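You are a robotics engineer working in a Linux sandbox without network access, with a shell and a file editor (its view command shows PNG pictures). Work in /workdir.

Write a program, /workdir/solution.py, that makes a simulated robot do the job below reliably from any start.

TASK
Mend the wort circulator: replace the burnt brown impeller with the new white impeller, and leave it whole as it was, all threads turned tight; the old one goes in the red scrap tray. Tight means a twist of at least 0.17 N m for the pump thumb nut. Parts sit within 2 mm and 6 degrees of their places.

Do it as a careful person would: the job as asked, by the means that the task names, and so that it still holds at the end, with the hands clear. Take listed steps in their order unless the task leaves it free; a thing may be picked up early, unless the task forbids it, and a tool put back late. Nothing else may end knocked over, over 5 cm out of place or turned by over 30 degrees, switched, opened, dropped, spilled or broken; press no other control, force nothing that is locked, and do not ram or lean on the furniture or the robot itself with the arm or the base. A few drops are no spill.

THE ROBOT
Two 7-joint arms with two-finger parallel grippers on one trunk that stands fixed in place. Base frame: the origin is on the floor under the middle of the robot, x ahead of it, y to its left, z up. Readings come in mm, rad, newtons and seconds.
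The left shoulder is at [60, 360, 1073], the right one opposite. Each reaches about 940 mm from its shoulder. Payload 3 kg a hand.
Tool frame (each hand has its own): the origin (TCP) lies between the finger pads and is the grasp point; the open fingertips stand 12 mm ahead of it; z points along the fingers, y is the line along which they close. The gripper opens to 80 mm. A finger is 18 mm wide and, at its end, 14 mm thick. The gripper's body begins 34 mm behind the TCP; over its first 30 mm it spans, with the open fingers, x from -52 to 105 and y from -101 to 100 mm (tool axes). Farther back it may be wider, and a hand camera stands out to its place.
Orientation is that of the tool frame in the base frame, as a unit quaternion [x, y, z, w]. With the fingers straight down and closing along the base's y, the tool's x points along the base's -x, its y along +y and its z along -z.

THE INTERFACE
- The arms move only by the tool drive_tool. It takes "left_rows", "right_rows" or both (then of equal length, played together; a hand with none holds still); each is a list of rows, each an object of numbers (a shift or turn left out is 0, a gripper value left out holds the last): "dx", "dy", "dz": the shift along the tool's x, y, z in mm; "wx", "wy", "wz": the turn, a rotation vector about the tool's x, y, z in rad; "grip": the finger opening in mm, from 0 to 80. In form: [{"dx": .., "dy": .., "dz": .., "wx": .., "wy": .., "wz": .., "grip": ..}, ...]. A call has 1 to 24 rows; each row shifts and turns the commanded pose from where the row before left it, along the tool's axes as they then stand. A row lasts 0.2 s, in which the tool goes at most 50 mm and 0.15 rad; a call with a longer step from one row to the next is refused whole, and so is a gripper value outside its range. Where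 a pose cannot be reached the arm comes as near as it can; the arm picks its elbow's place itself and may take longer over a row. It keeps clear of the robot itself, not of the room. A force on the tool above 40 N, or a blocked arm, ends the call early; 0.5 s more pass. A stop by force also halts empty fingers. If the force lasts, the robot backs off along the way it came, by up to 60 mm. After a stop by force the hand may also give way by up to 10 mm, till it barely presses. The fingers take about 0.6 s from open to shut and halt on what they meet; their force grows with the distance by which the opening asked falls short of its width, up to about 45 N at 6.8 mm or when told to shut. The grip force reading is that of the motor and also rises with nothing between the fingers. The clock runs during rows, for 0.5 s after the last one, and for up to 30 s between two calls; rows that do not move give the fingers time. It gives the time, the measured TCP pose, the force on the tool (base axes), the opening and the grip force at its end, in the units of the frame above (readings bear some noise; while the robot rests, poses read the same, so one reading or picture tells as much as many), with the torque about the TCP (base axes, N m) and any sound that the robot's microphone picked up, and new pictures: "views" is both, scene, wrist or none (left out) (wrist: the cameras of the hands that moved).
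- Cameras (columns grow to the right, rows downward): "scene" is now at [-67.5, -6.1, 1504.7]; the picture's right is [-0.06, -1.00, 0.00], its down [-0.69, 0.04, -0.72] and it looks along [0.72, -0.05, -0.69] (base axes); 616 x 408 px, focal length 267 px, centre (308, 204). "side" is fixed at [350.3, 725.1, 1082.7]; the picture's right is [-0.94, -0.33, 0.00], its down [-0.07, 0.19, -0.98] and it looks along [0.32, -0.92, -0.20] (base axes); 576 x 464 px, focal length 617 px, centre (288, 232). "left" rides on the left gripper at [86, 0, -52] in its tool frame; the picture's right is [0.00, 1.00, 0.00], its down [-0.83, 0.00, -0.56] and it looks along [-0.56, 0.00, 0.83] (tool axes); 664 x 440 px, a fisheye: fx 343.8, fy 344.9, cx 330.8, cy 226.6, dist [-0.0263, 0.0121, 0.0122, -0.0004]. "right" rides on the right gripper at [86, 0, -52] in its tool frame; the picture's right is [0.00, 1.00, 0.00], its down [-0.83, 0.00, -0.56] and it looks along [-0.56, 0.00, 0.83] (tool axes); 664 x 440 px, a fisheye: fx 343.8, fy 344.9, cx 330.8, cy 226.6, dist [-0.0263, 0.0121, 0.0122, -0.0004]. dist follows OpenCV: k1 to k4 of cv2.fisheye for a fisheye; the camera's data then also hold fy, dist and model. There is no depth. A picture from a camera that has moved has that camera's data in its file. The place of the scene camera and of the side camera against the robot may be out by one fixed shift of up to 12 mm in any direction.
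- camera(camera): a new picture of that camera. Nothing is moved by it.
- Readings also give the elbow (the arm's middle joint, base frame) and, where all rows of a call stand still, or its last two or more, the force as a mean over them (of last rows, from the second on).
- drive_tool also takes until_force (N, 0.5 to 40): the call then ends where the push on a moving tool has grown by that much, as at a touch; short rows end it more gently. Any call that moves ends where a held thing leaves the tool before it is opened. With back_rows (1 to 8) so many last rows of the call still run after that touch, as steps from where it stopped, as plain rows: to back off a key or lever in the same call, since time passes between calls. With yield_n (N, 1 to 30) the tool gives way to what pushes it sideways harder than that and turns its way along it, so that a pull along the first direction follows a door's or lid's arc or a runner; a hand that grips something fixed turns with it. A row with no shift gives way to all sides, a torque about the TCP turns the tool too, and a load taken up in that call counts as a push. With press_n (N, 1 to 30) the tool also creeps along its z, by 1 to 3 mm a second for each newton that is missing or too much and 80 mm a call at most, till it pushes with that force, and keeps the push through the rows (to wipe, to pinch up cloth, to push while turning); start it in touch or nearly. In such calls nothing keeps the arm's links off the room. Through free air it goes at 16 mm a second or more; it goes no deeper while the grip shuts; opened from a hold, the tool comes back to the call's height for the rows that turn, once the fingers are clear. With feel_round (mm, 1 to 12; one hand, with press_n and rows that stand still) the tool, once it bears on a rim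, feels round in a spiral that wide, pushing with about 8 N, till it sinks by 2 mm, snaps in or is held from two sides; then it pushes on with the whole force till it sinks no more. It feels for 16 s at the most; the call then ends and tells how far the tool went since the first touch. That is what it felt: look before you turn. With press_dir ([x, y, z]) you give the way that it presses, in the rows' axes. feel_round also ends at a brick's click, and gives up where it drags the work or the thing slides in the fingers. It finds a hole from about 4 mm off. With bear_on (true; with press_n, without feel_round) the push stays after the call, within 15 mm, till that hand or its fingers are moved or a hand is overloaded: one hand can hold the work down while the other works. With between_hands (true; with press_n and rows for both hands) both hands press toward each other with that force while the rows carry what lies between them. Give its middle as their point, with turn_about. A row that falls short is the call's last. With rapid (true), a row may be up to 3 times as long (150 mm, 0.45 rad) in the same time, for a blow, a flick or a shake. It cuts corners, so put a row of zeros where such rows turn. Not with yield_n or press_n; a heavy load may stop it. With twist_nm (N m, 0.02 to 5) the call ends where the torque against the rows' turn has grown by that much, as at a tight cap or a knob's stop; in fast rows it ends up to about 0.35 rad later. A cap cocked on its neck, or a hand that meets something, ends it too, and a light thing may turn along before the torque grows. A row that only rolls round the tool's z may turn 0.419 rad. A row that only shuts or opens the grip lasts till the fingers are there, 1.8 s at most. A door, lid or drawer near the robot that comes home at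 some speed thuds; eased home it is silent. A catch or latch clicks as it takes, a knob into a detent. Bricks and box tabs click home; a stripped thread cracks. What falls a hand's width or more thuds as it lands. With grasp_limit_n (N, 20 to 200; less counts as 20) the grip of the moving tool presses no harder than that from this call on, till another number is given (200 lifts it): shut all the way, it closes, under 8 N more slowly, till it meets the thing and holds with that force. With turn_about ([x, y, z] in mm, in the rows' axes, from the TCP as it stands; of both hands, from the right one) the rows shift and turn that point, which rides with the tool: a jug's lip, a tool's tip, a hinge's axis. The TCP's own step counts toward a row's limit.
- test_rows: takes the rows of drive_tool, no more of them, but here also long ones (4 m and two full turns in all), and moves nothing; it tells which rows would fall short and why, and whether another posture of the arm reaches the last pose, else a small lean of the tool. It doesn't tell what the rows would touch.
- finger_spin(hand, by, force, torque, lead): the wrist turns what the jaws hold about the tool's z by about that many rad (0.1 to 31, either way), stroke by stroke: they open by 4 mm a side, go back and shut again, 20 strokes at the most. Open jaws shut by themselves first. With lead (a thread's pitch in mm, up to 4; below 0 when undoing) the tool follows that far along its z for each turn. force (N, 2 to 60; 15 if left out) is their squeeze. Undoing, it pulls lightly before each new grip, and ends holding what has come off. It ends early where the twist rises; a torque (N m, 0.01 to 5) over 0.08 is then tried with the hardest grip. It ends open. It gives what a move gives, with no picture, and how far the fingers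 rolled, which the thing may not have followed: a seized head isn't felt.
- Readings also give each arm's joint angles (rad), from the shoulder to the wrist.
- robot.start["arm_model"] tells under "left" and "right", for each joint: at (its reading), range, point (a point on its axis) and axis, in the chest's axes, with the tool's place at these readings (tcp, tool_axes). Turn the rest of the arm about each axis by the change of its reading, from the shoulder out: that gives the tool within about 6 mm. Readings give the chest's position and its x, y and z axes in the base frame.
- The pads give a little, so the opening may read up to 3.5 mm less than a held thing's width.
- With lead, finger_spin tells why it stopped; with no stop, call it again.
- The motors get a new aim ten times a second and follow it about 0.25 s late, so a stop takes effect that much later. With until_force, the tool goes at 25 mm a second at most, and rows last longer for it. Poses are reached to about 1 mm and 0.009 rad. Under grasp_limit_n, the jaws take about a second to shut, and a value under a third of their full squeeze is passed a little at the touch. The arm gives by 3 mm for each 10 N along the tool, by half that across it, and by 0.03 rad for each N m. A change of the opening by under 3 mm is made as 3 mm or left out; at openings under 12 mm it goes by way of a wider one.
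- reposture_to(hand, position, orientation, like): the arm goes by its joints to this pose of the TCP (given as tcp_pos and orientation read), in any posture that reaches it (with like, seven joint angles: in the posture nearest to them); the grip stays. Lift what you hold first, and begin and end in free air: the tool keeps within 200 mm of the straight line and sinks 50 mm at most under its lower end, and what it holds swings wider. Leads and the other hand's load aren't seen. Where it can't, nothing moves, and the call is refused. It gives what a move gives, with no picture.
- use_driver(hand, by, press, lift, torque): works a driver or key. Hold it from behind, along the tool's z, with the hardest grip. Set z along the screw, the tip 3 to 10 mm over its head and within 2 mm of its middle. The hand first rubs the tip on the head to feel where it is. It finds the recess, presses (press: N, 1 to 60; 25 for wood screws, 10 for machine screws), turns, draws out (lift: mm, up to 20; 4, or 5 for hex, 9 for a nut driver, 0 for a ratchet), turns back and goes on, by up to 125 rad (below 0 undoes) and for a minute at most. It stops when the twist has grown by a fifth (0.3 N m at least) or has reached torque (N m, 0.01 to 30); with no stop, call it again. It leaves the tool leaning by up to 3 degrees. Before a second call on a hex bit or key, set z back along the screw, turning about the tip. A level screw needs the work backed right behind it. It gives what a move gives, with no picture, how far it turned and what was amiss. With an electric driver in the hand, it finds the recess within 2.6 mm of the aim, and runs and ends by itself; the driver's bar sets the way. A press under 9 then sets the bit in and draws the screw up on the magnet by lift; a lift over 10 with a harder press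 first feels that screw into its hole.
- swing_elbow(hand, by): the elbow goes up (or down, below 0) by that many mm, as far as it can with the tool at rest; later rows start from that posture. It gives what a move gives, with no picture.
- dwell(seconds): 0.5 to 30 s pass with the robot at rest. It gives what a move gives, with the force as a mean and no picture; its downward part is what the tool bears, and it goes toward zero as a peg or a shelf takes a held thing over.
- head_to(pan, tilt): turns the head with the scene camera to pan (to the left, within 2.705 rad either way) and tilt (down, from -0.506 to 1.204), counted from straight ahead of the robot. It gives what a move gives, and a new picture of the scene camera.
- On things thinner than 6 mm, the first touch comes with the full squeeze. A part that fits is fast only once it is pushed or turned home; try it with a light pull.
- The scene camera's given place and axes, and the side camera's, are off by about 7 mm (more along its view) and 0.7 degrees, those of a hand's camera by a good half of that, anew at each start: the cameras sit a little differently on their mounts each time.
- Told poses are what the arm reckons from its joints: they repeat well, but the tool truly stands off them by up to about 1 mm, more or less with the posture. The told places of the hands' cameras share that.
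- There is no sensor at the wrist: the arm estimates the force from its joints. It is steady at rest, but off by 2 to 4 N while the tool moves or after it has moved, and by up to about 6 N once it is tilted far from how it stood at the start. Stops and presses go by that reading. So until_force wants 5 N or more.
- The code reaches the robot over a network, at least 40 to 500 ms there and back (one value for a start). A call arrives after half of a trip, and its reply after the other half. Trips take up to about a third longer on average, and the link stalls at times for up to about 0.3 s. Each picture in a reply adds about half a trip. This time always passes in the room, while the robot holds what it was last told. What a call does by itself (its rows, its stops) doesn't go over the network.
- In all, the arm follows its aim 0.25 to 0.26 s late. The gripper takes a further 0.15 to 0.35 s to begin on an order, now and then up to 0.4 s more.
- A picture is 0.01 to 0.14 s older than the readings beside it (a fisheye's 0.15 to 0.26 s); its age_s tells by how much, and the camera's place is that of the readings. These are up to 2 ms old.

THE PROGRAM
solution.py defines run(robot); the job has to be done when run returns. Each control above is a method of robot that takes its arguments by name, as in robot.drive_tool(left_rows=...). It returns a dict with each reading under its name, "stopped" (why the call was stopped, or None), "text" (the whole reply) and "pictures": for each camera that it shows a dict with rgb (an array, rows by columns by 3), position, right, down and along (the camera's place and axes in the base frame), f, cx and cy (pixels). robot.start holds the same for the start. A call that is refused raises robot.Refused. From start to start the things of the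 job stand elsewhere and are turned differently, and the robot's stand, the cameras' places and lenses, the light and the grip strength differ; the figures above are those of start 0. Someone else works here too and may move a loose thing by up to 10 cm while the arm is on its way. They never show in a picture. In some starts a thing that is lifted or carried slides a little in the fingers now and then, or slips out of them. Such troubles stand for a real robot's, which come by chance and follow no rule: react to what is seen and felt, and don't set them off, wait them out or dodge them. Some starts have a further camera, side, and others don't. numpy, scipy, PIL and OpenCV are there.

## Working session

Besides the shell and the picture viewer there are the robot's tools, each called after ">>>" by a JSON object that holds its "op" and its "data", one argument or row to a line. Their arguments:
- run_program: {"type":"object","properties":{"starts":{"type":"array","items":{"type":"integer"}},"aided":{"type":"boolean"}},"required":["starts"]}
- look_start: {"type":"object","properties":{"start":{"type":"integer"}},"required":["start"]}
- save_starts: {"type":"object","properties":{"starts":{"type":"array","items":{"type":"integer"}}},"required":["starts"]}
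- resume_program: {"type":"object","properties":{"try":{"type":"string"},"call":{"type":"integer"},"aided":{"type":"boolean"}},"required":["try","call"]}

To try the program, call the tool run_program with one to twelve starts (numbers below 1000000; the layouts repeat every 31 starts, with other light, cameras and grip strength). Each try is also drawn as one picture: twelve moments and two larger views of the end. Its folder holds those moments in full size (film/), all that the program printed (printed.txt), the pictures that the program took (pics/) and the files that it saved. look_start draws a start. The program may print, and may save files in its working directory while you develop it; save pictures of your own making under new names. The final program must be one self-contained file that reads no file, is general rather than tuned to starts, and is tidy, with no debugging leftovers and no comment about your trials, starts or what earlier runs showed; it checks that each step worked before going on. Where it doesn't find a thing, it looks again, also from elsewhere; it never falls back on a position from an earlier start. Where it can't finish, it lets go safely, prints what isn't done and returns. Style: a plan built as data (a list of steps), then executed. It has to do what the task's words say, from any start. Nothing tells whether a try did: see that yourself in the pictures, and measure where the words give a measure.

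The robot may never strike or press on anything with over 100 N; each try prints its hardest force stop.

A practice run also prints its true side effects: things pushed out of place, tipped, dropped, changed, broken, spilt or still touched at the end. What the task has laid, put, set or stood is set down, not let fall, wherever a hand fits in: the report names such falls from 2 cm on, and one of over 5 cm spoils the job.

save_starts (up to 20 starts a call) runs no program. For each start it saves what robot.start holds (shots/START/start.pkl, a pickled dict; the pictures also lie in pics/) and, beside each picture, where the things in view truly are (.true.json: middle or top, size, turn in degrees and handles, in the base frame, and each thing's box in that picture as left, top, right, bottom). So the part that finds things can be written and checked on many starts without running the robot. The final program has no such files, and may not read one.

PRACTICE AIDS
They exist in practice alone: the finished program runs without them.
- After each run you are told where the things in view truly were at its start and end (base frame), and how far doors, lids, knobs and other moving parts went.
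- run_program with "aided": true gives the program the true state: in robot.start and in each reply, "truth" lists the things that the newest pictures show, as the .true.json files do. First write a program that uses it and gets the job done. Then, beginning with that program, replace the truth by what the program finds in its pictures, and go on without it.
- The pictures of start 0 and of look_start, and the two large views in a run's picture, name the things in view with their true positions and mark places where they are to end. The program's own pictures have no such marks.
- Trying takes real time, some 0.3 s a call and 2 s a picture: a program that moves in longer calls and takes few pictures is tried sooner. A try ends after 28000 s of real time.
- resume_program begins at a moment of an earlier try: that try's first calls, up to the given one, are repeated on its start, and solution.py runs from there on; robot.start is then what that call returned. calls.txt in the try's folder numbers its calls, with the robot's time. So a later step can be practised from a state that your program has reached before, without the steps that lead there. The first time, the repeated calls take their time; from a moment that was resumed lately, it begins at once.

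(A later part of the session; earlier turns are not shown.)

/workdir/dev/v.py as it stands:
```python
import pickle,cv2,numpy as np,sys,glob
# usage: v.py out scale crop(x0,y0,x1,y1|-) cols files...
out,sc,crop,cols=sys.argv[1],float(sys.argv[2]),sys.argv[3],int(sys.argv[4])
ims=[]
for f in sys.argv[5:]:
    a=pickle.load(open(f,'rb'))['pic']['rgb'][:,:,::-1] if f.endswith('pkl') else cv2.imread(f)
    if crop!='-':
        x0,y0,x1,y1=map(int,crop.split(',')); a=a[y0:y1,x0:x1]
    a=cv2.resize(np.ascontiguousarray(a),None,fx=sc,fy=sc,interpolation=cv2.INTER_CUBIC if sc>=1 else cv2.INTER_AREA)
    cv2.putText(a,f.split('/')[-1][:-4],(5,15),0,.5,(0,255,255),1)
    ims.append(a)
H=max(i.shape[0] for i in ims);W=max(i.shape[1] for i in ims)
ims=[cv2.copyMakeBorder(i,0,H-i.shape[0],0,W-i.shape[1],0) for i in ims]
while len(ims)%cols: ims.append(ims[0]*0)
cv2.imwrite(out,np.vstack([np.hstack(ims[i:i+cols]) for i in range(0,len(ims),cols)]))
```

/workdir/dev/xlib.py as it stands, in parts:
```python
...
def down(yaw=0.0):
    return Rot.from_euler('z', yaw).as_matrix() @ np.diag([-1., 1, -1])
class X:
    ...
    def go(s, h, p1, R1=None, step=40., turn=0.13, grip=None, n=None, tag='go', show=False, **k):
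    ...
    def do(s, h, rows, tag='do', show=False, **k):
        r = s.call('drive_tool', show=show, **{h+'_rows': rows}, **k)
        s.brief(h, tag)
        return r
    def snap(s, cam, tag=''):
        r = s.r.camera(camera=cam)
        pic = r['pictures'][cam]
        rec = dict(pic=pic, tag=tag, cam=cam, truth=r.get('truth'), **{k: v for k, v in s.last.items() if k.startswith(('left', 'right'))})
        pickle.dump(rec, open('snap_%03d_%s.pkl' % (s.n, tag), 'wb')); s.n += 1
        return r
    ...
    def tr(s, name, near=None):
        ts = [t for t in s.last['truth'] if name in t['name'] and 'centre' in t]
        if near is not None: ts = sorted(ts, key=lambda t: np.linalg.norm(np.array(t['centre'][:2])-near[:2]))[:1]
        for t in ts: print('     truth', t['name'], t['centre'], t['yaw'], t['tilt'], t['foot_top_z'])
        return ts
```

```bash
cd /workdir; D=$(ls -d runs/*/ | tail -1); grep -v '^3 str' ${D}printed.txt | cut -c1-330 | head -52; python3 dev/v.py dev/a.png 1.1 150,60,520,400 4 ${D}snap_00[013568]*.pkl ${D}snap_01[0135]*.pkl
```

```text
go t=361.8 right [695.    0.2 859.9] [0.   0.   0.23] F [-0.6, -1.0, -1.6] T [0.17, -0.12, 0.07] open 30.0 0.1 
go t=363.6 right [695.    0.4 837.5] [-0.11  0.    0.23] F [-1.4, -0.3, 0.5] T [0.09, -0.1, 0.15] open 30.0 0.2 
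shut t=365.2 right [695.    0.3 837.5] [0.   0.   0.23] F [-1.2, -0.7, 0.6] T [0.09, -0.11, 0.13] open 15.2 44.9 
lift t=366.7 right [694.6   0.3 841.3] [-0.11  0.    0.23] F [-1.2, -1.5, -2.3] T [0.25, -0.15, -0.07] open 15.2 45.2 
     truth burnt brown impeller [695.0, 0.0, 813.0] -90.0 0 [785.0, 841.0]
lift t=368.1 right [694.6   0.2 845.6] [-0.11  0.    0.23] F [-1.2, -0.8, -2.6] T [0.21, -0.2, -0.14] open 15.2 44.8 
     truth burnt brown impeller [695.0, 0.0, 817.0] -90.0 0 [789.0, 845.0]
lift t=369.5 right [695.    0.3 849.4] [-0.11  0.    0.23] F [-1.3, -1.3, -3.0] T [0.2, -0.19, -0.25] open 15.2 44.9 
     truth burnt brown impeller [695.0, 0.0, 821.0] -90.0 0 [793.0, 849.0]
lift t=372.3 right [695.3   0.2 865.6] [-0.11  0.    0.23] F [-0.6, -2.1, -2.3] T [0.33, -0.21, -0.23] open 15.2 44.8 
     truth burnt brown impeller [696.0, 0.0, 837.0] -90.0 0 [809.0, 866.0]
lift t=374.9 right [695.1  -0.3 882.2] [-0.11  0.    0.23] F [-1.6, -1.5, -2.9] T [0.17, -0.09, -0.15] open 15.2 45.0 
     truth burnt brown impeller [695.0, 0.0, 854.0] -90.0 0 [826.0, 882.0]
go t=375.8 right [695.    0.  909.6] [-0.11  0.    0.23] F [-0.8, -0.4, -1.4] T [0.16, -0.18, 0.07] open 15.2 45.2 
go t=377.4 right [649.9 140.  910.2] [-0.   -0.11  0.23] F [0.0, -2.1, -3.3] T [0.34, -0.15, 0.07] open 15.2 45.4 
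go t=378.6 right [649.8 140.1 820.4] [ 0.23 -0.12  0.34] F [-1.1, -1.3, -0.2] T [0.24, -0.34, 0.08] open 15.2 44.7 
go t=381.7 right [650.7 140.6 805.6] [ 0.23 -0.    0.34] F [0.2, -1.4, -1.4] T [0.23, -0.09, 0.07] open 15.2 45.1 stopped in row 12 (right hand)
     truth burnt brown impeller [650.0, 141.0, 777.0] -90.0 0 [749.0, 805.0]
stopped in row 12 (right hand): the force on the tool changed by as much as was asked; the commanded pose now lies on the row's line, as far along as the tool got
do t=383.1 right [649.6 140.7 805.3] [ 0.23 -0.    0.34] F [-0.9, -1.7, -0.7] T [0.39, 0.0, 0.01] open 30.2 0.0 
go t=384.1 right [648.9 140.  849.9] [ 0.23 -0.    0.34] F [0.5, -1.1, -0.9] T [0.25, 0.02, -0.11] open 30.2 0.1 
off t=385.3 right [648.8 139.8 900.1] [ 0.23 -0.12  0.34] F [-0.5, -0.5, -1.6] T [0.11, -0.09, -0.12] open 30.2 0.0 
redo t=386.1 right [650.1 139.7 899.9] [ 0.23 -0.    0.34] F [-1.1, -0.7, -2.0] T [0.17, -0.16, -0.13] open 30.2 0.1 
go t=388.7 right [695.2  -0.1 868.9] [ -0.25  -0.04 -69.06] F [-0.3, 0.5, -1.0] T [-0.05, -0.05, 0.09] open 30.2 0.0 
go t=393.3 right [695.4  -0.  869. ] [ 0.06  0.09 68.91] F [-1.8, -2.0, -1.3] T [0.23, -0.22, 0.03] open 30.2 0.1 
go t=396.0 right [694.6   0.4 869.4] [-0.    0.34 -0.23] F [0.6, -2.7, -1.8] T [0.41, -0.08, -0.06] open 30.2 0.1 
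go t=397.6 right [ 674.9 -152.1  869.6] [0.23 0.23 0.  ] F [0.3, -0.9, -0.9] T [0.29, 0.01, -0.01] open 30.2 0.0 
go t=400.2 right [ 675.2 -152.1  834.3] [ -0.2    0.28 -69.32] F [-0.5, -1.4, 1.0] T [0.22, -0.24, 0.06] open 30.2 0.0 
off t=404.8 right [ 675.1 -151.9  834.2] [ 0.13  0.19 68.65] F [-1.5, -0.1, -2.0] T [0.02, -0.32, 0.03] open 30.2 0.2 
redo t=405.6 right [ 676.3 -152.   836. ] [ 0.13  0.19 68.49] F [-2.4, -1.4, -1.9] T [0.15, -0.58, 0.05] open 30.2 0.0 
go t=408.4 right [ 676.6 -152.   835.1] [ 0.11  0.11 -0.34] F [-2.2, -2.1, -3.4] T [0.3, -0.39, 0.11] open 30.2 0.2 
go t=410.9 right [ 676.7 -152.2  801.7] [ 0.11  0.11 -0.23] F [-0.6, -2.5, 0.3] T [0.36, -0.28, 0.26] open 30.2 0.1 
shut t=412.7 right [ 676.6 -152.2  801.8] [ 0.11  0.11 -0.23] F [-0.5, -2.2, 0.3] T [0.33, -0.25, 0.25] open 15.2 45.1 
go t=414.1 right [ 675.8 -152.6  909.8] [-0.    0.23 -0.23] F [0.8, -1.4, -4.2] T [0.2, -0.02, 0.03] open 15.2 45.0 
     truth white impeller [675.0, -153.0, 881.0] 129.0 0 [853.0, 909.0]
go t=415.6 right [695.4  -0.1 910.3] [-0.11 -0.   -0.23] F [-0.5, -2.4, -2.0] T [0.25, -0.2, -0.07] open 15.2 45.0 
off t=416.8 right [696.3   0.  891.2] [ 0.11  0.   -0.23] F [-0.1, -1.4, -2.6] T [0.28, -0.09, -0.02] open 15.2 44.7 
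redo t=417.6 right [694.6  -0.3 889.5] [ 0.11 -0.    0.23] F [-0.6, -2.8, -2.3] T [0.49, -0.14, 0.08] open 15.2 45.1 
     truth white impeller [694.0, 0.0, 861.0] 129.0 0 [832.0, 889.0]
insert 0 t=422.3 right [695.1   0.  837.9] [0.   0.11 0.23] F [-0.3, -1.0, 0.4] T [0.04, -0.21, 0.14] open 15.2 44.6 stopped in row 19 (right hand)
     truth white impeller [695.0, 0.0, 809.0] 129.0 0 [781.0, 837.0]
go t=424.1 right [694.3  -0.6 889.7] [0.11 0.11 0.23] F [1.5, -1.5, -3.4] T [0.19, 0.07, -0.12] open 15.2 45.4 
go t=424.9 right [695.4  -0.5 890.3] [0.11 0.11 0.23] F [-0.3, -1.7, -4.6] T [0.18, -0.13, -0.14] open 15.2 45.3 
     truth white impeller [695.0, 0.0, 861.0] 129.0 0 [833.0, 890.0]
insert 1 t=429.6 right [695.4   0.1 837.8] [0.11 0.11 0.23] F [-0.4, -2.7, 1.4] T [0.22, -0.14, 0.18] open 15.2 44.8 stopped in row 19 (right hand)
     truth white impeller [695.0, 0.0, 809.0] 129.0 0 [781.0, 837.0]
go t=431.4 right [695.9  -0.4 890.2] [0.11 0.11 0.23] F [-0.4, -1.0, -4.3] T [0.15, -0.21, -0.14] open 15.2 45.4 
go t=432.2 right [697.1  -0.5 889.7] [0.11 0.11 0.23] F [-0.3, -0.9, -3.4] T [0.11, -0.16, -0.08] open 15.2 45.4 
     truth white impeller [697.0, -1.0, 861.0] 129.0 0 [833.0, 889.0]
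insert 2 t=436.7 right [696.5   0.  839.2] [ 0.11 -0.    0.23] F [-1.3, -2.4, 0.0] T [0.4, -0.21, 0.3] open 15.2 45.5 stopped in row 19 (right hand)
     truth white impeller [695.0, 0.0, 810.0] 128.0 2 [781.0, 839.0]
go t=438.5 right [697.3  -0.5 890. ] [0.11 0.11 0.23] F [0.1, -2.6, -2.4] T [0.35, 0.01, 0.0] open 15.2 44.8 
```

View /workdir/dev/a.png

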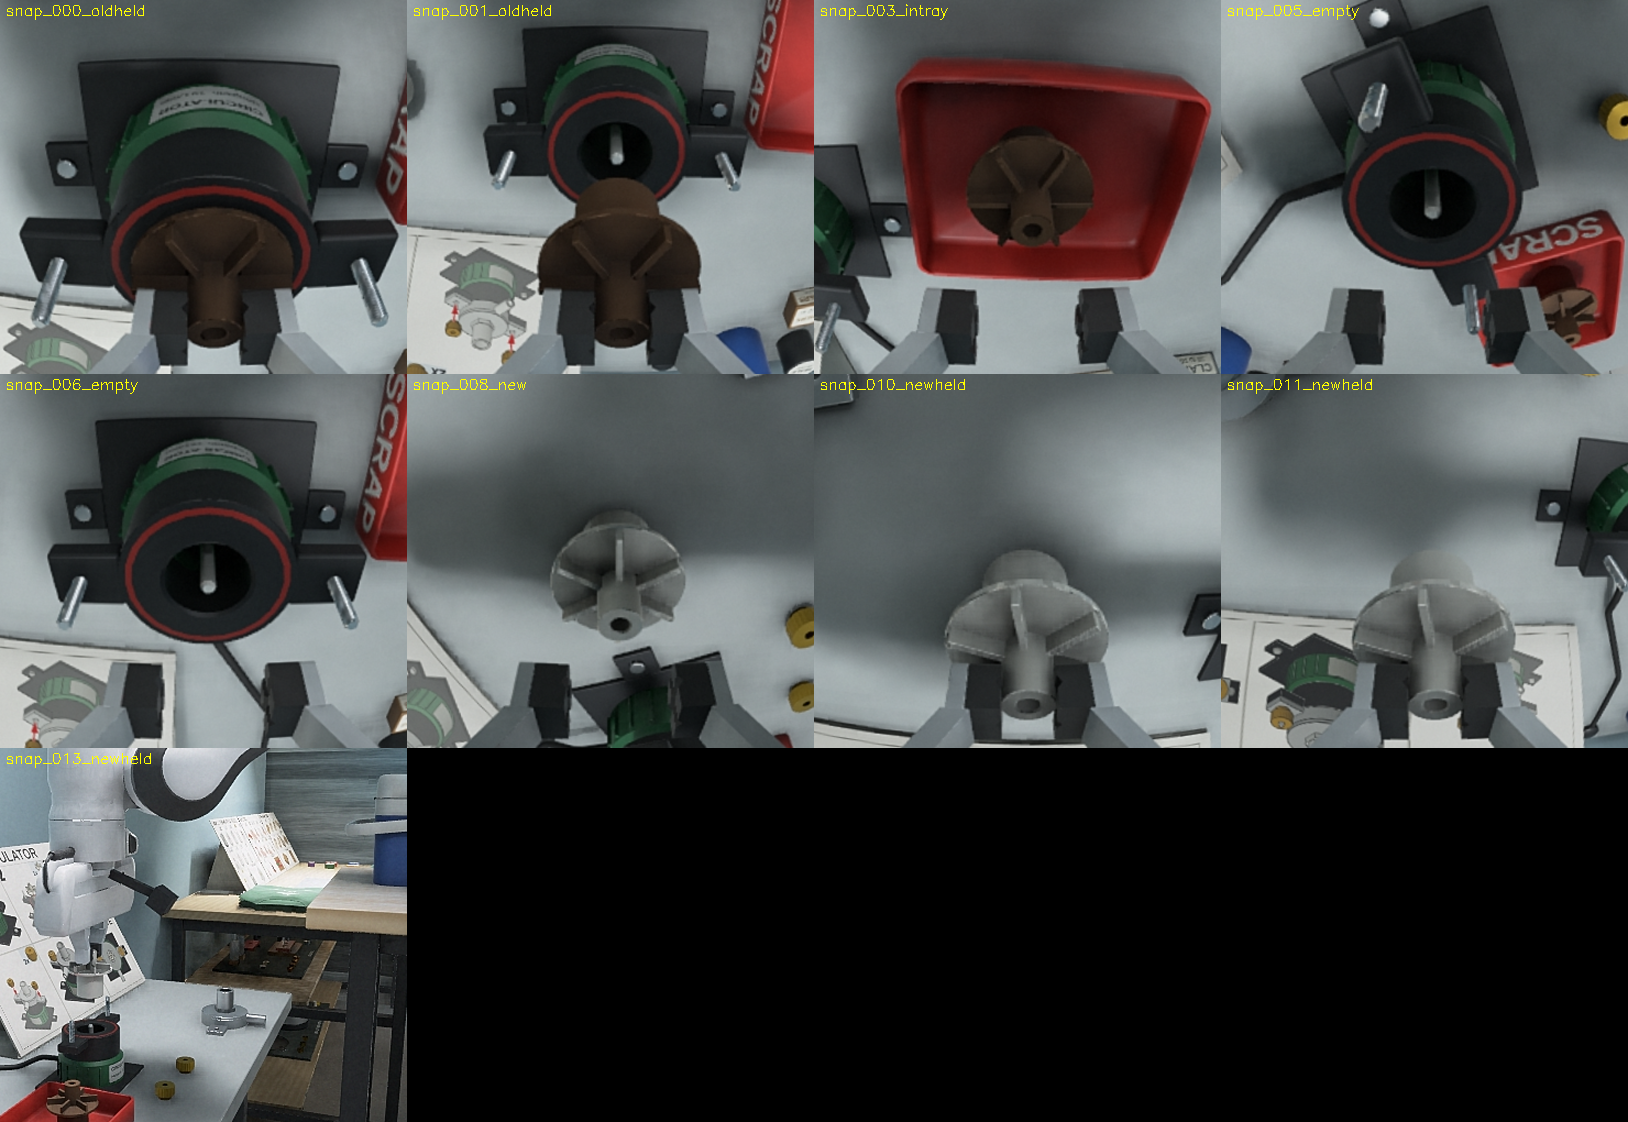

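```bash
cd /workdir; grep -n "422.3" runs/009_start0/calls.txt
cat > dev/e7.py <<'E'
def run(robot):
    x = X(robot); h = 'right'
    c = np.array([695., 0, 0])
    x.do(h,[{'grip':44},{}]); x.go(h, c+[0,0,870], down(0)); x.snap(h,'newin'); x.tr('white')
    x.go(h, c+[0,0,900]); x.go(h,[590.5,-270.5,900]); x.go(h,[590.5,-270.5,820]); x.snap(h,'headtab')
    x.go(h,[590.5,-270.5,787], until_force=8, step=5); x.do(h,[{'grip':0},{},{}],'shut')
    x.go(h,[590.5,-270.5,900]); x.go(h,c+[0,0,900]); x.snap(h,'headheld'); x.tr('head')
    for dx,dy,yaw in ((0,0,0),(1,0,0),(0,1.,0),(0,2,0),(0,0,0.025),(2,0,0),(0,0,0)):
        x.go(h, c+[dx,dy,884], down(yaw))
        r=x.go(h, c+[dx,dy,850], until_force=8, step=3, tag='insert %g %g %g'%(dx,dy,yaw)); x.tr('head')
    x.do(h,[{'grip':44},{}]); x.go(h, c+[0,0,900]); x.snap(h,'headon'); x.tr('head')
    x.go(h,[591,-61,900], grip=34); x.go(h,[591,-61,790]); x.go(h,[591,-61,761], until_force=8, step=5); x.do(h,[{'grip':0},{},{}],'shut')
    x.go(h,[591,-61,880]); n = c+[0,-52,0]
    x.go(h, n+[0,0,870], down(np.pi/2+0.45)); x.snap(h,'nutheld'); x.tr('nut',n)
    for dx,dy in ((0,0),(1,0),(2,0),(0,1),(0,2),(0,-3),(0,0)):
        x.go(h, n+[dx,dy,858])
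        r=x.go(h, n+[dx,dy,832], until_force=6, step=2, tag='insert %g %g'%(dx,dy)); x.tr('nut',n)
    x.snap(h,'nuton')
E
cat dev/xlib.py dev/e7.py > solution.py
```

```text
163:163 422.3 s drive_tool
```

>>> {"op": "resume_program", "data": {
  "try": "009_start0",
  "call": 163,
  "aided": true
}}

```text
start 0: the program ran to its end; ended at 501 s after 55 calls; force stops 0; side effects: wp nut1 is still touched; picture: runs/010_start0/film.png
truly, at the start (base frame, mm): white impeller middle [676.0, -152.0, 773.0], turned 129.0 degrees; steel pump head middle [681.0, 0.0, 837.0], turned -90.0 degrees; pump thumb nut middle [695.0, 52.0, 825.0], turned -90.0 degrees; pump thumb nut middle [695.0, -52.0, 825.0], turned -90.0 degrees; red scrap tray top [658.0, 152.0, 749.0], turned -3.0 degrees; red scrap tray middle [658.0, 152.0, 760.0], turned -3.0 degrees
truly, at the end (base frame, mm): white impeller middle [695.0, 0.0, 809.0], turned 129.0 degrees; steel pump head middle [681.0, 0.0, 837.0], turned -90.0 degrees; pump thumb nut middle [591.0, 20.0, 753.0], turned 14.0 degrees; pump thumb nut middle [695.0, -52.0, 831.0], turned 3.0 degrees; burnt brown impeller middle [650.0, 143.0, 777.0], turned -90.0 degrees; red scrap tray top [658.0, 152.0, 749.0], turned -3.0 degrees; red scrap tray middle [658.0, 152.0, 760.0], turned -3.0 degrees; leaflet middle [893.0, -235.0, 878.0], turned -93.0 degrees; washer carton middle [905.0, 215.0, 756.0], turned -82.0 degrees; cleaning powder tub middle [980.0, 145.0, 782.0], turned -90.0 degrees; clamp carton middle [890.0, 300.0, 760.0], turned -96.0 degrees; seal pot middle [990.0, 230.0, 767.0], turned -90.0 degrees
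 859. ] [ -0.18   0.29 115.83] F [-0.3, -2.1, -0.5] T [0.13, -0.27, 0.16] open 23.0 45.2 
insert 0 0 t=481.5 right [694.8 -51.3 851.8] [ -0.18   0.29 115.83] F [-0.8, -2.6, -1.3] T [0.41, -0.28, 0.12] open 23.0 45.1 stopped in row 6 (right hand):
     truth pump thumb nut [695.0, -52.0, 843.0] 1.0 0 [835.0, 851.0]
go t=482.4 right [695.9 -52.5 857.9] [ -0.18   0.29 115.83] F [-1.2, -1.2, -1.9] T [0.17, -0.15, -0.03] open 23.0 44.9 
insert 1 0 t=484.1 right [695.7 -52.1 853.3] [ -0.18   0.29 115.83] F [0.5, 0.2, -0.2] T [0.04, -0.12, 0.09] open 23.0 45.5 stopped in row 6 (right hand):
     truth pump thumb nut [697.0, -53.0, 845.0] 1.0 0 [837.0, 853.0]
go t=484.9 right [697.4 -52.6 857.6] [ -0.18   0.29 115.83] F [-2.1, -2.0, -2.3] T [0.25, -0.37, -0.2] open 23.0 45.2 
insert 2 0 t=486.5 right [697.4 -52.5 853.7] [ -0.18   0.29 115.83] F [0.8, -2.6, 0.2] T [0.19, -0.11, 0.03] open 23.0 45.3 stopped in row 5 (right hand):
     truth pump thumb nut [698.0, -53.0, 845.0] 1.0 0 [837.0, 853.0]
go t=487.3 right [695.1 -51.2 857.9] [ -0.18   0.29 115.83] F [0.4, -2.9, -2.7] T [0.43, -0.07, -0.09] open 23.0 45.5 
insert 0 1 t=490.1 right [694.2 -51.2 840. ] [ -0.09   0.35 115.83] F [-1.2, -1.2, -0.5] T [0.17, -0.25, 0.24] open 23.0 45.1 stopped in row 11 (right hand)
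     truth pump thumb nut [695.0, -52.0, 831.0] 1.0 0 [823.0, 839.0]
off t=491.7 right [696.  -48.1 858.2] [ -0.18   0.29 115.83] F [-0.3, -3.8, -1.4] T [0.55, -0.28, 0.07] open 22.8 45.4 
redo t=493.3 right [695.2 -52.1 857.7] [  0.19   0.12 115.83] F [0.1, -2.6, -2.4] T [0.23, -0.06, 0.15] open 22.8 45.0 
insert 0 2 t=494.9 right [694.8 -51.7 853.3] [  0.19   0.12 115.83] F [-0.9, -2.1, 0.5] T [0.17, -0.08, 0.0] open 22.8 44.6 stopped in row 5 (right hand):
     truth pump thumb nut [696.0, -53.0, 843.0] 3.0 1 [835.0, 851.0]
go t=495.6 right [695.8 -54.5 858.4] [  0.19   0.12 115.83] F [0.5, -0.7, -1.1] T [0.12, -0.1, -0.02] open 22.8 45.3 
insert 0 -3 t=497.2 right [696.  -54.5 855.2] [  0.19   0.12 115.83] F [0.5, -1.4, -1.4] T [0.09, -0.24, 0.13] open 22.8 45.4 stopped in row 5 (right hand):
     truth pump thumb nut [697.0, -56.0, 845.0] 3.0 1 [837.0, 853.0]
go t=498.1 right [694.2 -52.2 858.3] [  0.19   0.12 115.83] F [-1.3, -0.4, -0.1] T [0.19, -0.28, 0.07] open 22.8 45.4 
insert 0 0 t=500.6 right [694.6 -51.3 841.7] [  0.1    0.06 115.83] F [-0.9, 0.1, -0.5] T [0.27, -0.34, 0.21] open 22.8 44.7 stopped in row 10 (right hand)
     truth pump thumb nut [695.0, -52.0, 831.0] 3.0 0 [823.0, 839.0]
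```

```bash
cd /workdir; D=$(ls -d runs/*/ | tail -1); grep -A1 -E '^(insert|shut)' ${D}printed.txt | grep -v '^--' | cut -c1-150 | head -32; tail -3 ${D}calls.txt
```

```text
shut t=435.1 right [ 590.6 -270.2  786.9] [ 0.    0.   -0.11] F [-0.6, -3.7, -1.7] T [0.35, -0.15, 0.24] open 27.0 44.6 
go t=436.3 right [ 590.  -270.6  899. ] [-0.    0.11 -0.23] F [-0.2, -0.4, -4.1] T [0.25, -0.17, 0.14] open 27.0 44.6 
insert 0 0 0 t=442.5 right [694.9  -0.  852.9] [-0.11 -0.11  0.11] F [-3.2, -2.5, 1.8] T [0.49, -0.17, 0.15] open 27.0 45.1 
     truth steel pump head [681.0, 0.0, 837.0] -89.0 0 [811.0, 863.0]
insert 1 0 0 t=446.8 right [695.7  -0.1 853.8] [-0.11 -0.11  0.11] F [-1.2, -2.1, -2.4] T [0.32, -0.21, 0.12] open 27.0 45.4 stopped in row 12 (right 
     truth steel pump head [681.0, 0.0, 837.0] -89.0 0 [811.0, 864.0]
insert 0 1 0 t=450.8 right [695.5   1.  854.2] [-0.11 -0.11  0.11] F [-1.3, -1.5, -3.8] T [0.26, -0.34, 0.0] open 27.0 44.9 stopped in row 12 (right h
     truth steel pump head [681.0, 1.0, 837.0] -90.0 0 [811.0, 864.0]
insert 0 2 0 t=452.9 right [695.6   2.  880.9] [0.   0.23 0.11] F [-1.3, -0.5, -1.9] T [0.13, -0.24, 0.09] open 27.0 45.4 stopped in row 4 (right hand
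     truth steel pump head [681.0, 2.0, 863.0] -90.0 1 [837.0, 890.0]
insert 0 0 0.025 t=456.9 right [695.1   0.  854.7] [-0.   -0.34  1.03] F [0.4, -1.4, -2.4] T [0.17, -0.2, 0.18] open 27.0 45.1 stopped in row 12 (righ
     truth steel pump head [681.0, 0.0, 837.0] -89.0 0 [811.0, 863.0]
insert 2 0 0 t=460.1 right [697.8   1.5 881.1] [-0.11  0.11  0.11] F [-2.0, -2.0, -3.8] T [0.18, -0.35, -0.01] open 27.0 44.9 stopped in row 5 (right 
     truth steel pump head [684.0, 1.0, 863.0] -90.0 0 [837.0, 889.0]
insert 0 0 0 t=464.2 right [695.5  -0.3 855. ] [-0.11  0.11  0.11] F [-1.0, -3.1, -3.6] T [0.35, -0.32, 0.15] open 27.0 45.6 stopped in row 12 (right 
     truth steel pump head [681.0, 0.0, 837.0] -90.0 0 [811.0, 864.0]
shut t=473.7 right [591.6 -61.  761.6] [-0.11  0.11  0.11] F [-0.2, -1.5, 1.1] T [0.15, -0.02, 0.19] open 23.0 45.1 
go t=474.9 right [590.6 -60.6 880.9] [-0.23  0.11  0.11] F [-0.1, -1.1, -2.7] T [0.23, -0.11, -0.18] open 23.0 45.2 
insert 0 0 t=481.5 right [694.8 -51.3 851.8] [ -0.18   0.29 115.83] F [-0.8, -2.6, -1.3] T [0.41, -0.28, 0.12] open 23.0 45.1 stopped in row 6 (right 
     truth pump thumb nut [695.0, -52.0, 843.0] 1.0 0 [835.0, 851.0]
insert 1 0 t=484.1 right [695.7 -52.1 853.3] [ -0.18   0.29 115.83] F [0.5, 0.2, -0.2] T [0.04, -0.12, 0.09] open 23.0 45.5 stopped in row 6 (right ha
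     truth pump thumb nut [697.0, -53.0, 845.0] 1.0 0 [837.0, 853.0]
insert 2 0 t=486.5 right [697.4 -52.5 853.7] [ -0.18   0.29 115.83] F [0.8, -2.6, 0.2] T [0.19, -0.11, 0.03] open 23.0 45.3 stopped in row 5 (right ha
     truth pump thumb nut [698.0, -53.0, 845.0] 1.0 0 [837.0, 853.0]
insert 0 1 t=490.1 right [694.2 -51.2 840. ] [ -0.09   0.35 115.83] F [-1.2, -1.2, -0.5] T [0.17, -0.25, 0.24] open 23.0 45.1 stopped in row 11 (right
     truth pump thumb nut [695.0, -52.0, 831.0] 1.0 0 [823.0, 839.0]
insert 0 2 t=494.9 right [694.8 -51.7 853.3] [  0.19   0.12 115.83] F [-0.9, -2.1, 0.5] T [0.17, -0.08, 0.0] open 22.8 44.6 stopped in row 5 (right ha
     truth pump thumb nut [696.0, -53.0, 843.0] 3.0 1 [835.0, 851.0]
insert 0 -3 t=497.2 right [696.  -54.5 855.2] [  0.19   0.12 115.83] F [0.5, -1.4, -1.4] T [0.09, -0.24, 0.13] open 22.8 45.4 stopped in row 5 (right 
     truth pump thumb nut [697.0, -56.0, 845.0] 3.0 1 [837.0, 853.0]
insert 0 0 t=500.6 right [694.6 -51.3 841.7] [  0.1    0.06 115.83] F [-0.9, 0.1, -0.5] T [0.27, -0.34, 0.21] open 22.8 44.7 stopped in row 10 (right 
     truth pump thumb nut [695.0, -52.0, 831.0] 3.0 0 [823.0, 839.0]
216 498.1 s drive_tool
217 500.6 s drive_tool
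218 500.8 s camera
```

```bash
cd /workdir
cat > dev/e8.py <<'E'
def run(robot):
    x = X(robot); h = 'right'
    c = np.array([695., 0, 0]); n = c+[0,-52,0]
    x.do(h,[{'grip':32},{}]); x.snap(h)
    x.go(h, n+[0,0,837], down(np.pi/2+0.45))
    for i in range(13):
        x.do(h,([{'grip':0},{'wz':0.3},{'wz':0.3},{'wz':0.3},{'grip':32},{'wz':-0.3},{'wz':-0.3},{'wz':-0.3}]*3),'3 strokes', twist_nm=0.25)
        t=x.tr('nut',n)
        x.go(h, n+[0,0,max(833,837-0.43*(i+1))], down(np.pi/2+0.45), tag='adj', grip=32)
    for k in range(4):
        x.do(h,[{'grip':0},{},{}],'shut')
        for j in range(9):
            r=x.do(h,[{'wz':0.05},{'wz':0.05},{},{}],'turn'); x.tr('nut',n)
            if r['stopped']: break
        x.do(h,[{'grip':32},{},{}],'open'); x.tr('nut',n)
        x.go(h, n+[0,0,833], down(np.pi/2+0.45))
E
cat dev/xlib.py dev/e8.py > solution.py
```

```text
(no output)
```

>>> {"op": "resume_program", "data": {
  "try": "010_start0",
  "call": 218,
  "aided": true
}}

```text
start 0: the program ran to its end; ended at 692 s after 78 calls; force stops 0; side effects: none; picture: runs/011_start0/film.png
truly, at the start (base frame, mm): white impeller middle [676.0, -152.0, 773.0], turned 129.0 degrees; steel pump head middle [681.0, 0.0, 837.0], turned -90.0 degrees; pump thumb nut middle [695.0, 52.0, 825.0], turned -90.0 degrees; pump thumb nut middle [695.0, -52.0, 825.0], turned -90.0 degrees; red scrap tray top [658.0, 152.0, 749.0], turned -3.0 degrees; red scrap tray middle [658.0, 152.0, 760.0], turned -3.0 degrees
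truly, at the end (base frame, mm): white impeller middle [695.0, 0.0, 809.0], turned 129.0 degrees; steel pump head middle [681.0, 0.0, 837.0], turned -90.0 degrees; pump thumb nut middle [591.0, 20.0, 753.0], turned 14.0 degrees; pump thumb nut middle [695.0, -52.0, 825.0], turned 73.0 degrees; burnt brown impeller middle [650.0, 143.0, 777.0], turned -90.0 degrees; red scrap tray top [658.0, 152.0, 749.0], turned -3.0 degrees; red scrap tray middle [658.0, 152.0, 760.0], turned -3.0 degrees; leaflet middle [893.0, -235.0, 878.0], turned -93.0 degrees; washer carton middle [905.0, 215.0, 756.0], turned -82.0 degrees; cleaning powder tub middle [980.0, 145.0, 782.0], turned -90.0 degrees; clamp carton middle [890.0, 300.0, 760.0], turned -96.0 degrees; seal pot middle [990.0, 230.0, 767.0], turned -90.0 degrees

     truth pump thumb nut [695.0, -52.0, 825.0] 124.0 0 [817.0, 833.0]
open t=672.6 right [694.6 -52.5 833.4] [-0.04  0.16 64.58] F [-0.6, -1.8, -1.5] T [0.3, -0.16, -0.08] open 32.0 0.1 
     truth pump thumb nut [695.0, -52.0, 825.0] 124.0 0 [817.0, 833.0]
go t=674.6 right [694.4 -52.4 833.2] [ -0.22   0.13 116.24] F [-0.8, -2.1, 0.2] T [0.43, -0.28, -0.05] open 32.0 0.0 
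shut t=676.2 right [694.7 -52.1 833.5] [ -0.22   0.13 116.09] F [-0.3, -0.5, 0.4] T [0.3, -0.42, 0.01] open 23.0 44.6 
turn t=677.6 right [694.7 -52.1 833.4] [ -0.22   0.12 110.52] F [-1.0, -1.4, -2.3] T [0.1, -0.13, -0.06] open 23.0 45.1 
     truth pump thumb nut [695.0, -52.0, 825.0] 119.0 0 [817.0, 833.0]
turn t=679.0 right [694.6 -52.1 833.4] [ -0.23   0.11 104.79] F [-0.8, -3.7, -1.9] T [0.45, -0.2, 0.02] open 23.0 44.9 
     truth pump thumb nut [695.0, -52.0, 825.0] 113.0 0 [817.0, 833.0]
turn t=680.4 right [694.6 -52.1 833.4] [-0.24  0.1  98.76] F [-2.6, -2.0, 0.4] T [0.25, -0.29, 0.09] open 23.0 45.1 
     truth pump thumb nut [695.0, -52.0, 825.0] 107.0 0 [817.0, 833.0]
turn t=681.8 right [694.6 -52.1 833.4] [-0.24  0.09 93.32] F [-0.3, -1.9, -2.4] T [0.37, -0.17, 0.0] open 23.0 45.2 
     truth pump thumb nut [695.0, -52.0, 825.0] 101.0 0 [817.0, 833.0]
turn t=683.2 right [694.6 -52.1 833.3] [-0.24  0.08 87.57] F [-2.3, -2.3, -1.1] T [0.29, -0.19, -0.04] open 23.0 45.1 
     truth pump thumb nut [695.0, -52.0, 825.0] 96.0 0 [817.0, 833.0]
turn t=684.6 right [694.5 -52.1 833.3] [-0.25  0.06 82.13] F [-1.7, -2.3, 0.1] T [0.11, -0.17, -0.05] open 23.0 45.4 
     truth pump thumb nut [695.0, -52.0, 825.0] 90.0 0 [817.0, 833.0]
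turn t=686.0 right [694.6 -52.1 833.3] [-0.09  0.07 76.1 ] F [-1.0, -0.4, -2.2] T [0.17, -0.3, -0.11] open 22.8 44.6 
     truth pump thumb nut [695.0, -52.0, 825.0] 85.0 0 [817.0, 833.0]
turn t=687.4 right [694.5 -52.1 833.3] [-0.09  0.07 70.46] F [-1.7, -1.5, -2.7] T [0.09, -0.2, 0.05] open 22.8 44.7 
     truth pump thumb nut [695.0, -52.0, 825.0] 79.0 0 [817.0, 833.0]
turn t=688.8 right [694.5 -52.1 833.2] [-0.1   0.06 64.84] F [-1.7, -1.4, -2.5] T [0.2, -0.22, -0.01] open 22.8 44.4 
     truth pump thumb nut [695.0, -52.0, 825.0] 73.0 0 [817.0, 833.0]
open t=690.4 right [694.5 -52.1 833.2] [-0.1   0.06 64.84] F [-1.4, -1.8, -2.5] T [0.2, -0.21, 0.01] open 31.8 0.1 
     truth pump thumb nut [695.0, -52.0, 825.0] 73.0 0 [817.0, 833.0]
go t=692.4 right [694.6 -52.4 833.2] [  0.06  -0.1  116.4 ] F [-2.1, 0.0, -1.7] T [0.18, -0.17, -0.01] open 31.8 0.0
```

```bash
cd /workdir; D=$(ls -d runs/*/ | tail -1); cat > dev/p.py <<'E'
import sys,re
out=''
for l in open(sys.argv[1]):
    l=l.rstrip()
    if l.startswith('adj'): continue
    if 'truth' in l: out+=' | '+re.sub(r'.*?\[','[',l,1)
    else: out+='\n'+re.sub(r'\s+',' ',l.replace('right ',''))
print(out)
E
python3 dev/p.py ${D}printed.txt | cut -c1-190 | head -48
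```

```text
do t=502.2 [694.2 -52.3 842. ] [ 0.16 -0.04 115.83] F [-0.6, -0.6, 0.0] T [0.1, -0.12, 0.17] open 31.8 0.0
off t=503.2 [695.3 -53.5 836.9] [ 0.16 -0.04 115.83] F [-0.9, -2.1, -0.7] T [0.2, -0.2, 0.2] open 31.8 0.1
redo t=504.0 [694.8 -51.9 836.6] [ -0.34 0.33 115.83] F [-1.5, -1.2, -2.1] T [0.25, -0.37, 0.1] open 31.8 0.1
3 strokes t=512.3 [694.5 -51.5 836.6] [ -0.22 0.13 115.83] F [-1.2, -1.0, -2.2] T [0.25, -0.22, 0.07] open 32.0 0.1 | [695.0, -52.0, 831.0] -152.0 0 [823.0, 839.0]
3 strokes t=521.3 [694.7 -51.4 836.9] [ -0.24 0.39 115.99] F [-1.8, -1.4, -2.0] T [0.17, -0.35, 0.09] open 31.8 0.0 | [695.0, -52.0, 830.0] 53.0 0 [822.0, 838.0]
3 strokes t=530.5 [694.7 -51.6 836.4] [ -0.3 0.49 116.09] F [-0.1, -0.3, -1.5] T [0.02, -0.06, 0.14] open 32.5 0.1 | [695.0, -52.0, 830.0] -101.0 0 [822.0, 838.0]
3 strokes t=539.7 [694.6 -51.5 835.8] [ -0.24 0.39 115.99] F [0.2, -1.1, -2.1] T [0.14, -0.08, -0.01] open 31.8 0.1 | [695.0, -52.0, 829.0] 104.0 0 [821.0, 837.0]
3 strokes t=549.5 [694.9 -51.5 835.5] [ -0.3 0.49 115.73] F [0.4, -0.3, -0.9] T [0.09, -0.05, 0.05] open 32.0 0.0 | [695.0, -52.0, 829.0] -52.0 0 [821.0, 837.0]
3 strokes t=559.8 [694.6 -51.7 835.2] [ -0.28 0.23 115.83] F [-0.2, -1.0, -0.2] T [0.05, -0.13, 0.07] open 32.0 0.0 | [695.0, -52.0, 828.0] 153.0 0 [820.0, 836.0]
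3 strokes t=568.9 [695.3 -51.6 834.9] [ -0.3 0.49 116.09] F [-2.0, -1.8, -2.8] T [0.2, -0.35, 0.11] open 32.0 0.3 | [695.0, -52.0, 828.0] -2.0 0 [820.0, 836.0]
3 strokes t=577.8 [694.7 -52.1 834.1] [ -0.18 0.29 115.89] F [0.4, -2.0, -1.4] T [0.13, -0.04, -0.03] open 31.8 0.1 | [695.0, -52.0, 828.0] -156.0 0 [820.0, 836.0]
3 strokes t=580.4 [694.9 -51.7 834.3] [-0.1 0.23 78.8 ] F [-1.2, -0.6, -2.2] T [0.17, -0.21, -0.09] open 23.0 45.1 stopped in row 4 (hand): | [695.0, -52.0, 827.0] 167.0 0 [819.0, 835.0]
3 strokes t=590.4 [694.6 -52.2 833.6] [ -0.1 -0.06 116.24] F [0.3, -2.5, -0.8] T [0.31, -0.13, 0.02] open 32.5 0.1 | [695.0, -52.0, 827.0] 21.0 0 [819.0, 835.0]
3 strokes t=599.2 [694.5 -52.4 833.3] [ -0.08 0.35 116.4 ] F [-2.3, -0.1, -3.6] T [0.08, -0.45, 0.07] open 32.8 0.1 | [695.0, -52.0, 827.0] -133.0 0 [819.0, 835.0]
3 strokes t=609.0 [694.5 -51.7 833.1] [ 0.04 0.16 116.15] F [-0.5, -1.6, -1.3] T [0.3, -0.33, -0.01] open 32.0 0.1 | [695.0, -52.0, 826.0] 73.0 0 [818.0, 834.0]
3 strokes t=619.1 [694.9 -51.7 833.1] [ 0.19 0.12 116.15] F [-1.2, -1.0, -0.9] T [0.16, -0.24, 0.03] open 32.0 0.0 | [695.0, -52.0, 826.0] -83.0 0 [818.0, 834.0]
shut t=621.7 [694.7 -51.8 833. ] [ 0.19 0.12 115.73] F [-3.3, -2.0, -0.2] T [0.19, -0.4, 0.02] open 22.8 44.6
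turn t=623.1 [694.7 -51.8 833. ] [ 0.19 0.13 110.2 ] F [0.6, -0.3, -1.9] T [0.06, 0.04, 0.16] open 22.8 45.1 | [695.0, -52.0, 826.0] -88.0 0 [818.0, 834.0]
turn t=624.5 [694.7 -51.8 832.9] [ 0. 0. 104.54] F [0.3, -2.0, -1.0] T [0.37, -0.06, 0.08] open 22.8 45.5 | [695.0, -52.0, 826.0] -93.0 0 [818.0, 834.0]
turn t=625.9 [694.7 -51.8 832.9] [ 0. 0. 98.76] F [0.1, 1.1, -1.2] T [0.03, -0.3, -0.01] open 22.8 44.9 | [695.0, -52.0, 826.0] -99.0 0 [818.0, 834.0]
turn t=627.3 [694.7 -51.8 832.9] [ 0. 0. 92.92] F [-0.7, -3.0, 1.5] T [0.31, -0.19, -0.01] open 22.8 44.8 | [695.0, -52.0, 826.0] -105.0 0 [818.0, 834.0]
turn t=628.7 [694.7 -51.8 832.9] [ 0. 0. 87.25] F [-1.8, 1.3, -1.6] T [0.15, -0.21, 0.05] open 22.8 45.4 | [695.0, -52.0, 826.0] -110.0 0 [818.0, 834.0]
turn t=630.1 [694.7 -51.8 832.8] [ 0. 0. 81.65] F [1.3, -0.6, -0.6] T [-0.01, -0.01, -0.06] open 22.8 44.9 | [695.0, -52.0, 826.0] -116.0 0 [818.0, 834.0]
turn t=631.5 [694.7 -51.8 832.8] [ 0. 0. 75.87] F [-1.7, -2.0, 0.5] T [0.12, -0.03, 0.0] open 22.8 45.0 | [695.0, -52.0, 826.0] -121.0 0 [818.0, 834.0]
turn t=632.9 [694.7 -51.8 832.8] [ 0. 0. 70.05] F [-3.7, -0.9, -0.3] T [0.13, -0.65, -0.01] open 22.8 45.1 | [695.0, -52.0, 826.0] -127.0 0 [818.0, 834.0]
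turn t=634.3 [694.7 -51.8 832.7] [ 0. 0. 64.58] F [-0.9, 0.5, -3.0] T [0.2, -0.28, 0.07] open 22.8 44.9 | [695.0, -52.0, 826.0] -133.0 0 [818.0, 834.0]
open t=635.9 [694.7 -51.9 832.7] [ 0. 0. 64.58] F [-2.5, -0.9, -2.9] T [0.17, -0.33, 0.09] open 32.8 0.0 | [695.0, -52.0, 826.0] -133.0 0 [818.0, 834.0]
go t=637.9 [694.8 -52. 832.9] [ -0.08 0.35 116.09] F [-1.5, -1.9, -2.4] T [0.23, -0.29, 0.03] open 32.8 0.0
shut t=639.3 [694.9 -52.4 833. ] [ -0.09 0.35 115.99] F [-1.9, -2.1, -2.3] T [0.16, -0.35, -0.01] open 22.8 45.6
turn t=640.7 [694.9 -52.4 833. ] [ -0.13 0.19 110.2 ] F [-1.0, -2.9, -0.9] T [0.42, -0.28, 0.0] open 22.8 45.3 | [695.0, -52.0, 826.0] -138.0 0 [818.0, 834.0]
turn t=642.1 [694.8 -52.4 833. ] [ -0.14 0.18 104.54] F [-1.0, -0.9, -1.8] T [0.15, -0.42, 0.04] open 22.8 45.3 | [695.0, -52.0, 826.0] -144.0 0 [818.0, 834.0]
turn t=643.5 [694.8 -52.4 832.9] [-0.22 0.26 98.76] F [-1.0, -2.0, -0.7] T [0.26, -0.35, -0.1] open 22.8 45.7 | [695.0, -52.0, 826.0] -150.0 0 [818.0, 834.0]
turn t=644.9 [694.7 -52.4 832.9] [-0.25 -0.07 93. ] F [-3.0, -4.4, 0.7] T [0.34, -0.34, 0.06] open 22.8 44.9 | [695.0, -52.0, 826.0] -156.0 0 [818.0, 834.0]
turn t=646.3 [694.6 -52.5 832.9] [-0.24 -0.09 87.16] F [-2.7, -2.8, -0.1] T [0.56, -0.48, -0.01] open 22.8 44.8 | [695.0, -52.0, 826.0] -162.0 0 [818.0, 834.0]
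turn t=647.7 [694.6 -52.5 832.8] [-0.24 -0.1 81.73] F [0.4, -0.3, 0.1] T [0.01, -0.05, 0.08] open 22.8 44.7 | [695.0, -52.0, 826.0] -167.0 0 [818.0, 834.0]
turn t=649.1 [694.5 -52.5 832.8] [-0.23 -0.11 75.87] F [-3.2, -0.4, -1.2] T [0.1, -0.29, -0.03] open 22.8 44.8 | [695.0, -52.0, 825.0] -173.0 0 [817.0, 833.0]
turn t=650.5 [694.5 -52.4 832.8] [-0.23 -0.12 70.05] F [-1.0, -0.8, -1.6] T [0.15, -0.17, 0.16] open 22.8 44.5 | [695.0, -52.0, 825.0] -179.0 0 [817.0, 833.0]
turn t=651.9 [694.4 -52.4 832.7] [-0.22 -0.13 64.52] F [-1.2, -1.7, -0.9] T [0.31, -0.18, 0.06] open 22.8 45.5 | [695.0, -52.0, 825.0] 176.0 0 [817.0, 833.0]
open t=653.5 [694.5 -52.4 832.7] [-0.22 -0.13 64.52] F [-1.0, -2.0, -0.9] T [0.3, -0.18, 0.08] open 31.8 0.1 | [695.0, -52.0, 825.0] 175.0 0 [817.0, 833.0]
go t=655.5 [694.4 -51.9 832.6] [ -0.12 0.19 116.24] F [-0.7, -2.4, -0.9] T [0.46, -0.17, 0.03] open 31.8 0.1
shut t=657.1 [694.6 -51.9 832.8] [ -0.06 0.1 116.15] F [-0.9, -2.7, 0.0] T [0.49, -0.21, 0.03] open 23.0 44.9
turn t=658.5 [694.6 -51.9 832.8] [ -0.07 0.09 110.2 ] F [-1.1, -2.9, -1.5] T [0.29, -0.18, 0.06] open 23.0 45.0 | [695.0, -52.0, 825.0] 170.0 0 [817.0, 833.0]
turn t=659.9 [694.6 -51.9 832.8] [ -0.07 0.09 104.7 ] F [0.2, -0.5, -1.2] T [0.18, -0.09, -0.02] open 23.0 45.4 | [695.0, -52.0, 825.0] 164.0 0 [817.0, 833.0]
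turn t=661.3 [694.7 -51.9 832.7] [-0.07 0.09 99.01] F [-0.2, -2.0, -1.6] T [0.35, -0.01, 0.07] open 23.0 45.0 | [695.0, -52.0, 825.0] 158.0 0 [817.0, 833.0]
turn t=662.7 [694.7 -51.9 832.7] [-0.08 0.08 93.24] F [-0.3, -2.1, -2.2] T [0.15, -0.1, 0.0] open 23.0 45.6 | [695.0, -52.0, 825.0] 153.0 0 [817.0, 833.0]
turn t=664.1 [694.7 -51.9 832.7] [-0.08 0.08 87.41] F [-0.1, 0.9, -1.6] T [0.07, -0.06, -0.09] open 23.0 45.1 | [695.0, -52.0, 825.0] 147.0 0 [817.0, 833.0]
turn t=666.2 [694.7 -51.9 832.6] [-0.09 0.07 81.56] F [-0.6, -2.3, -1.8] T [0.26, -0.26, -0.03] open 23.0 44.7 | [695.0, -52.0, 825.0] 141.0 0 [817.0, 833.0]/workdir/dev/p.py:6: DeprecationWarning: 'count' is passed as positional argument
  if 'truth' in l: out+=' | '+re.sub(r'.*?\[','[',l,1)
```

```bash
cd /workdir; tail -1 runs/011_start0/calls.txt; sed -i "s/re.sub(r'.\*?\\\\\[','\[',l,1)/re.sub(r'.*?\\\\[','[',l,count=1)/" dev/p.py; cat > dev/e9.py <<'E'
def run(robot):
    x = X(robot); h = 'right'
    c = np.array([695., 0, 0]); n = c+[0,-52,0]
    x.snap(h)
    for k in range(4):
        x.do(h,[{'grip':0},{},{}],'shut')
        for j in range(9):
            r=x.do(h,[{'wz':0.05},{'wz':0.05},{},{}],'turn'); x.tr('nut',n)
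            if r['stopped']: print(r['text']); break
        x.do(h,[{'grip':32},{},{}],'open'); x.tr('nut',n)
        x.go(h, n+[0,0,833], down(np.pi/2+0.45))
E
cat dev/xlib.py dev/e9.py > solution.py
```

```text
296 692.4 s drive_tool
```

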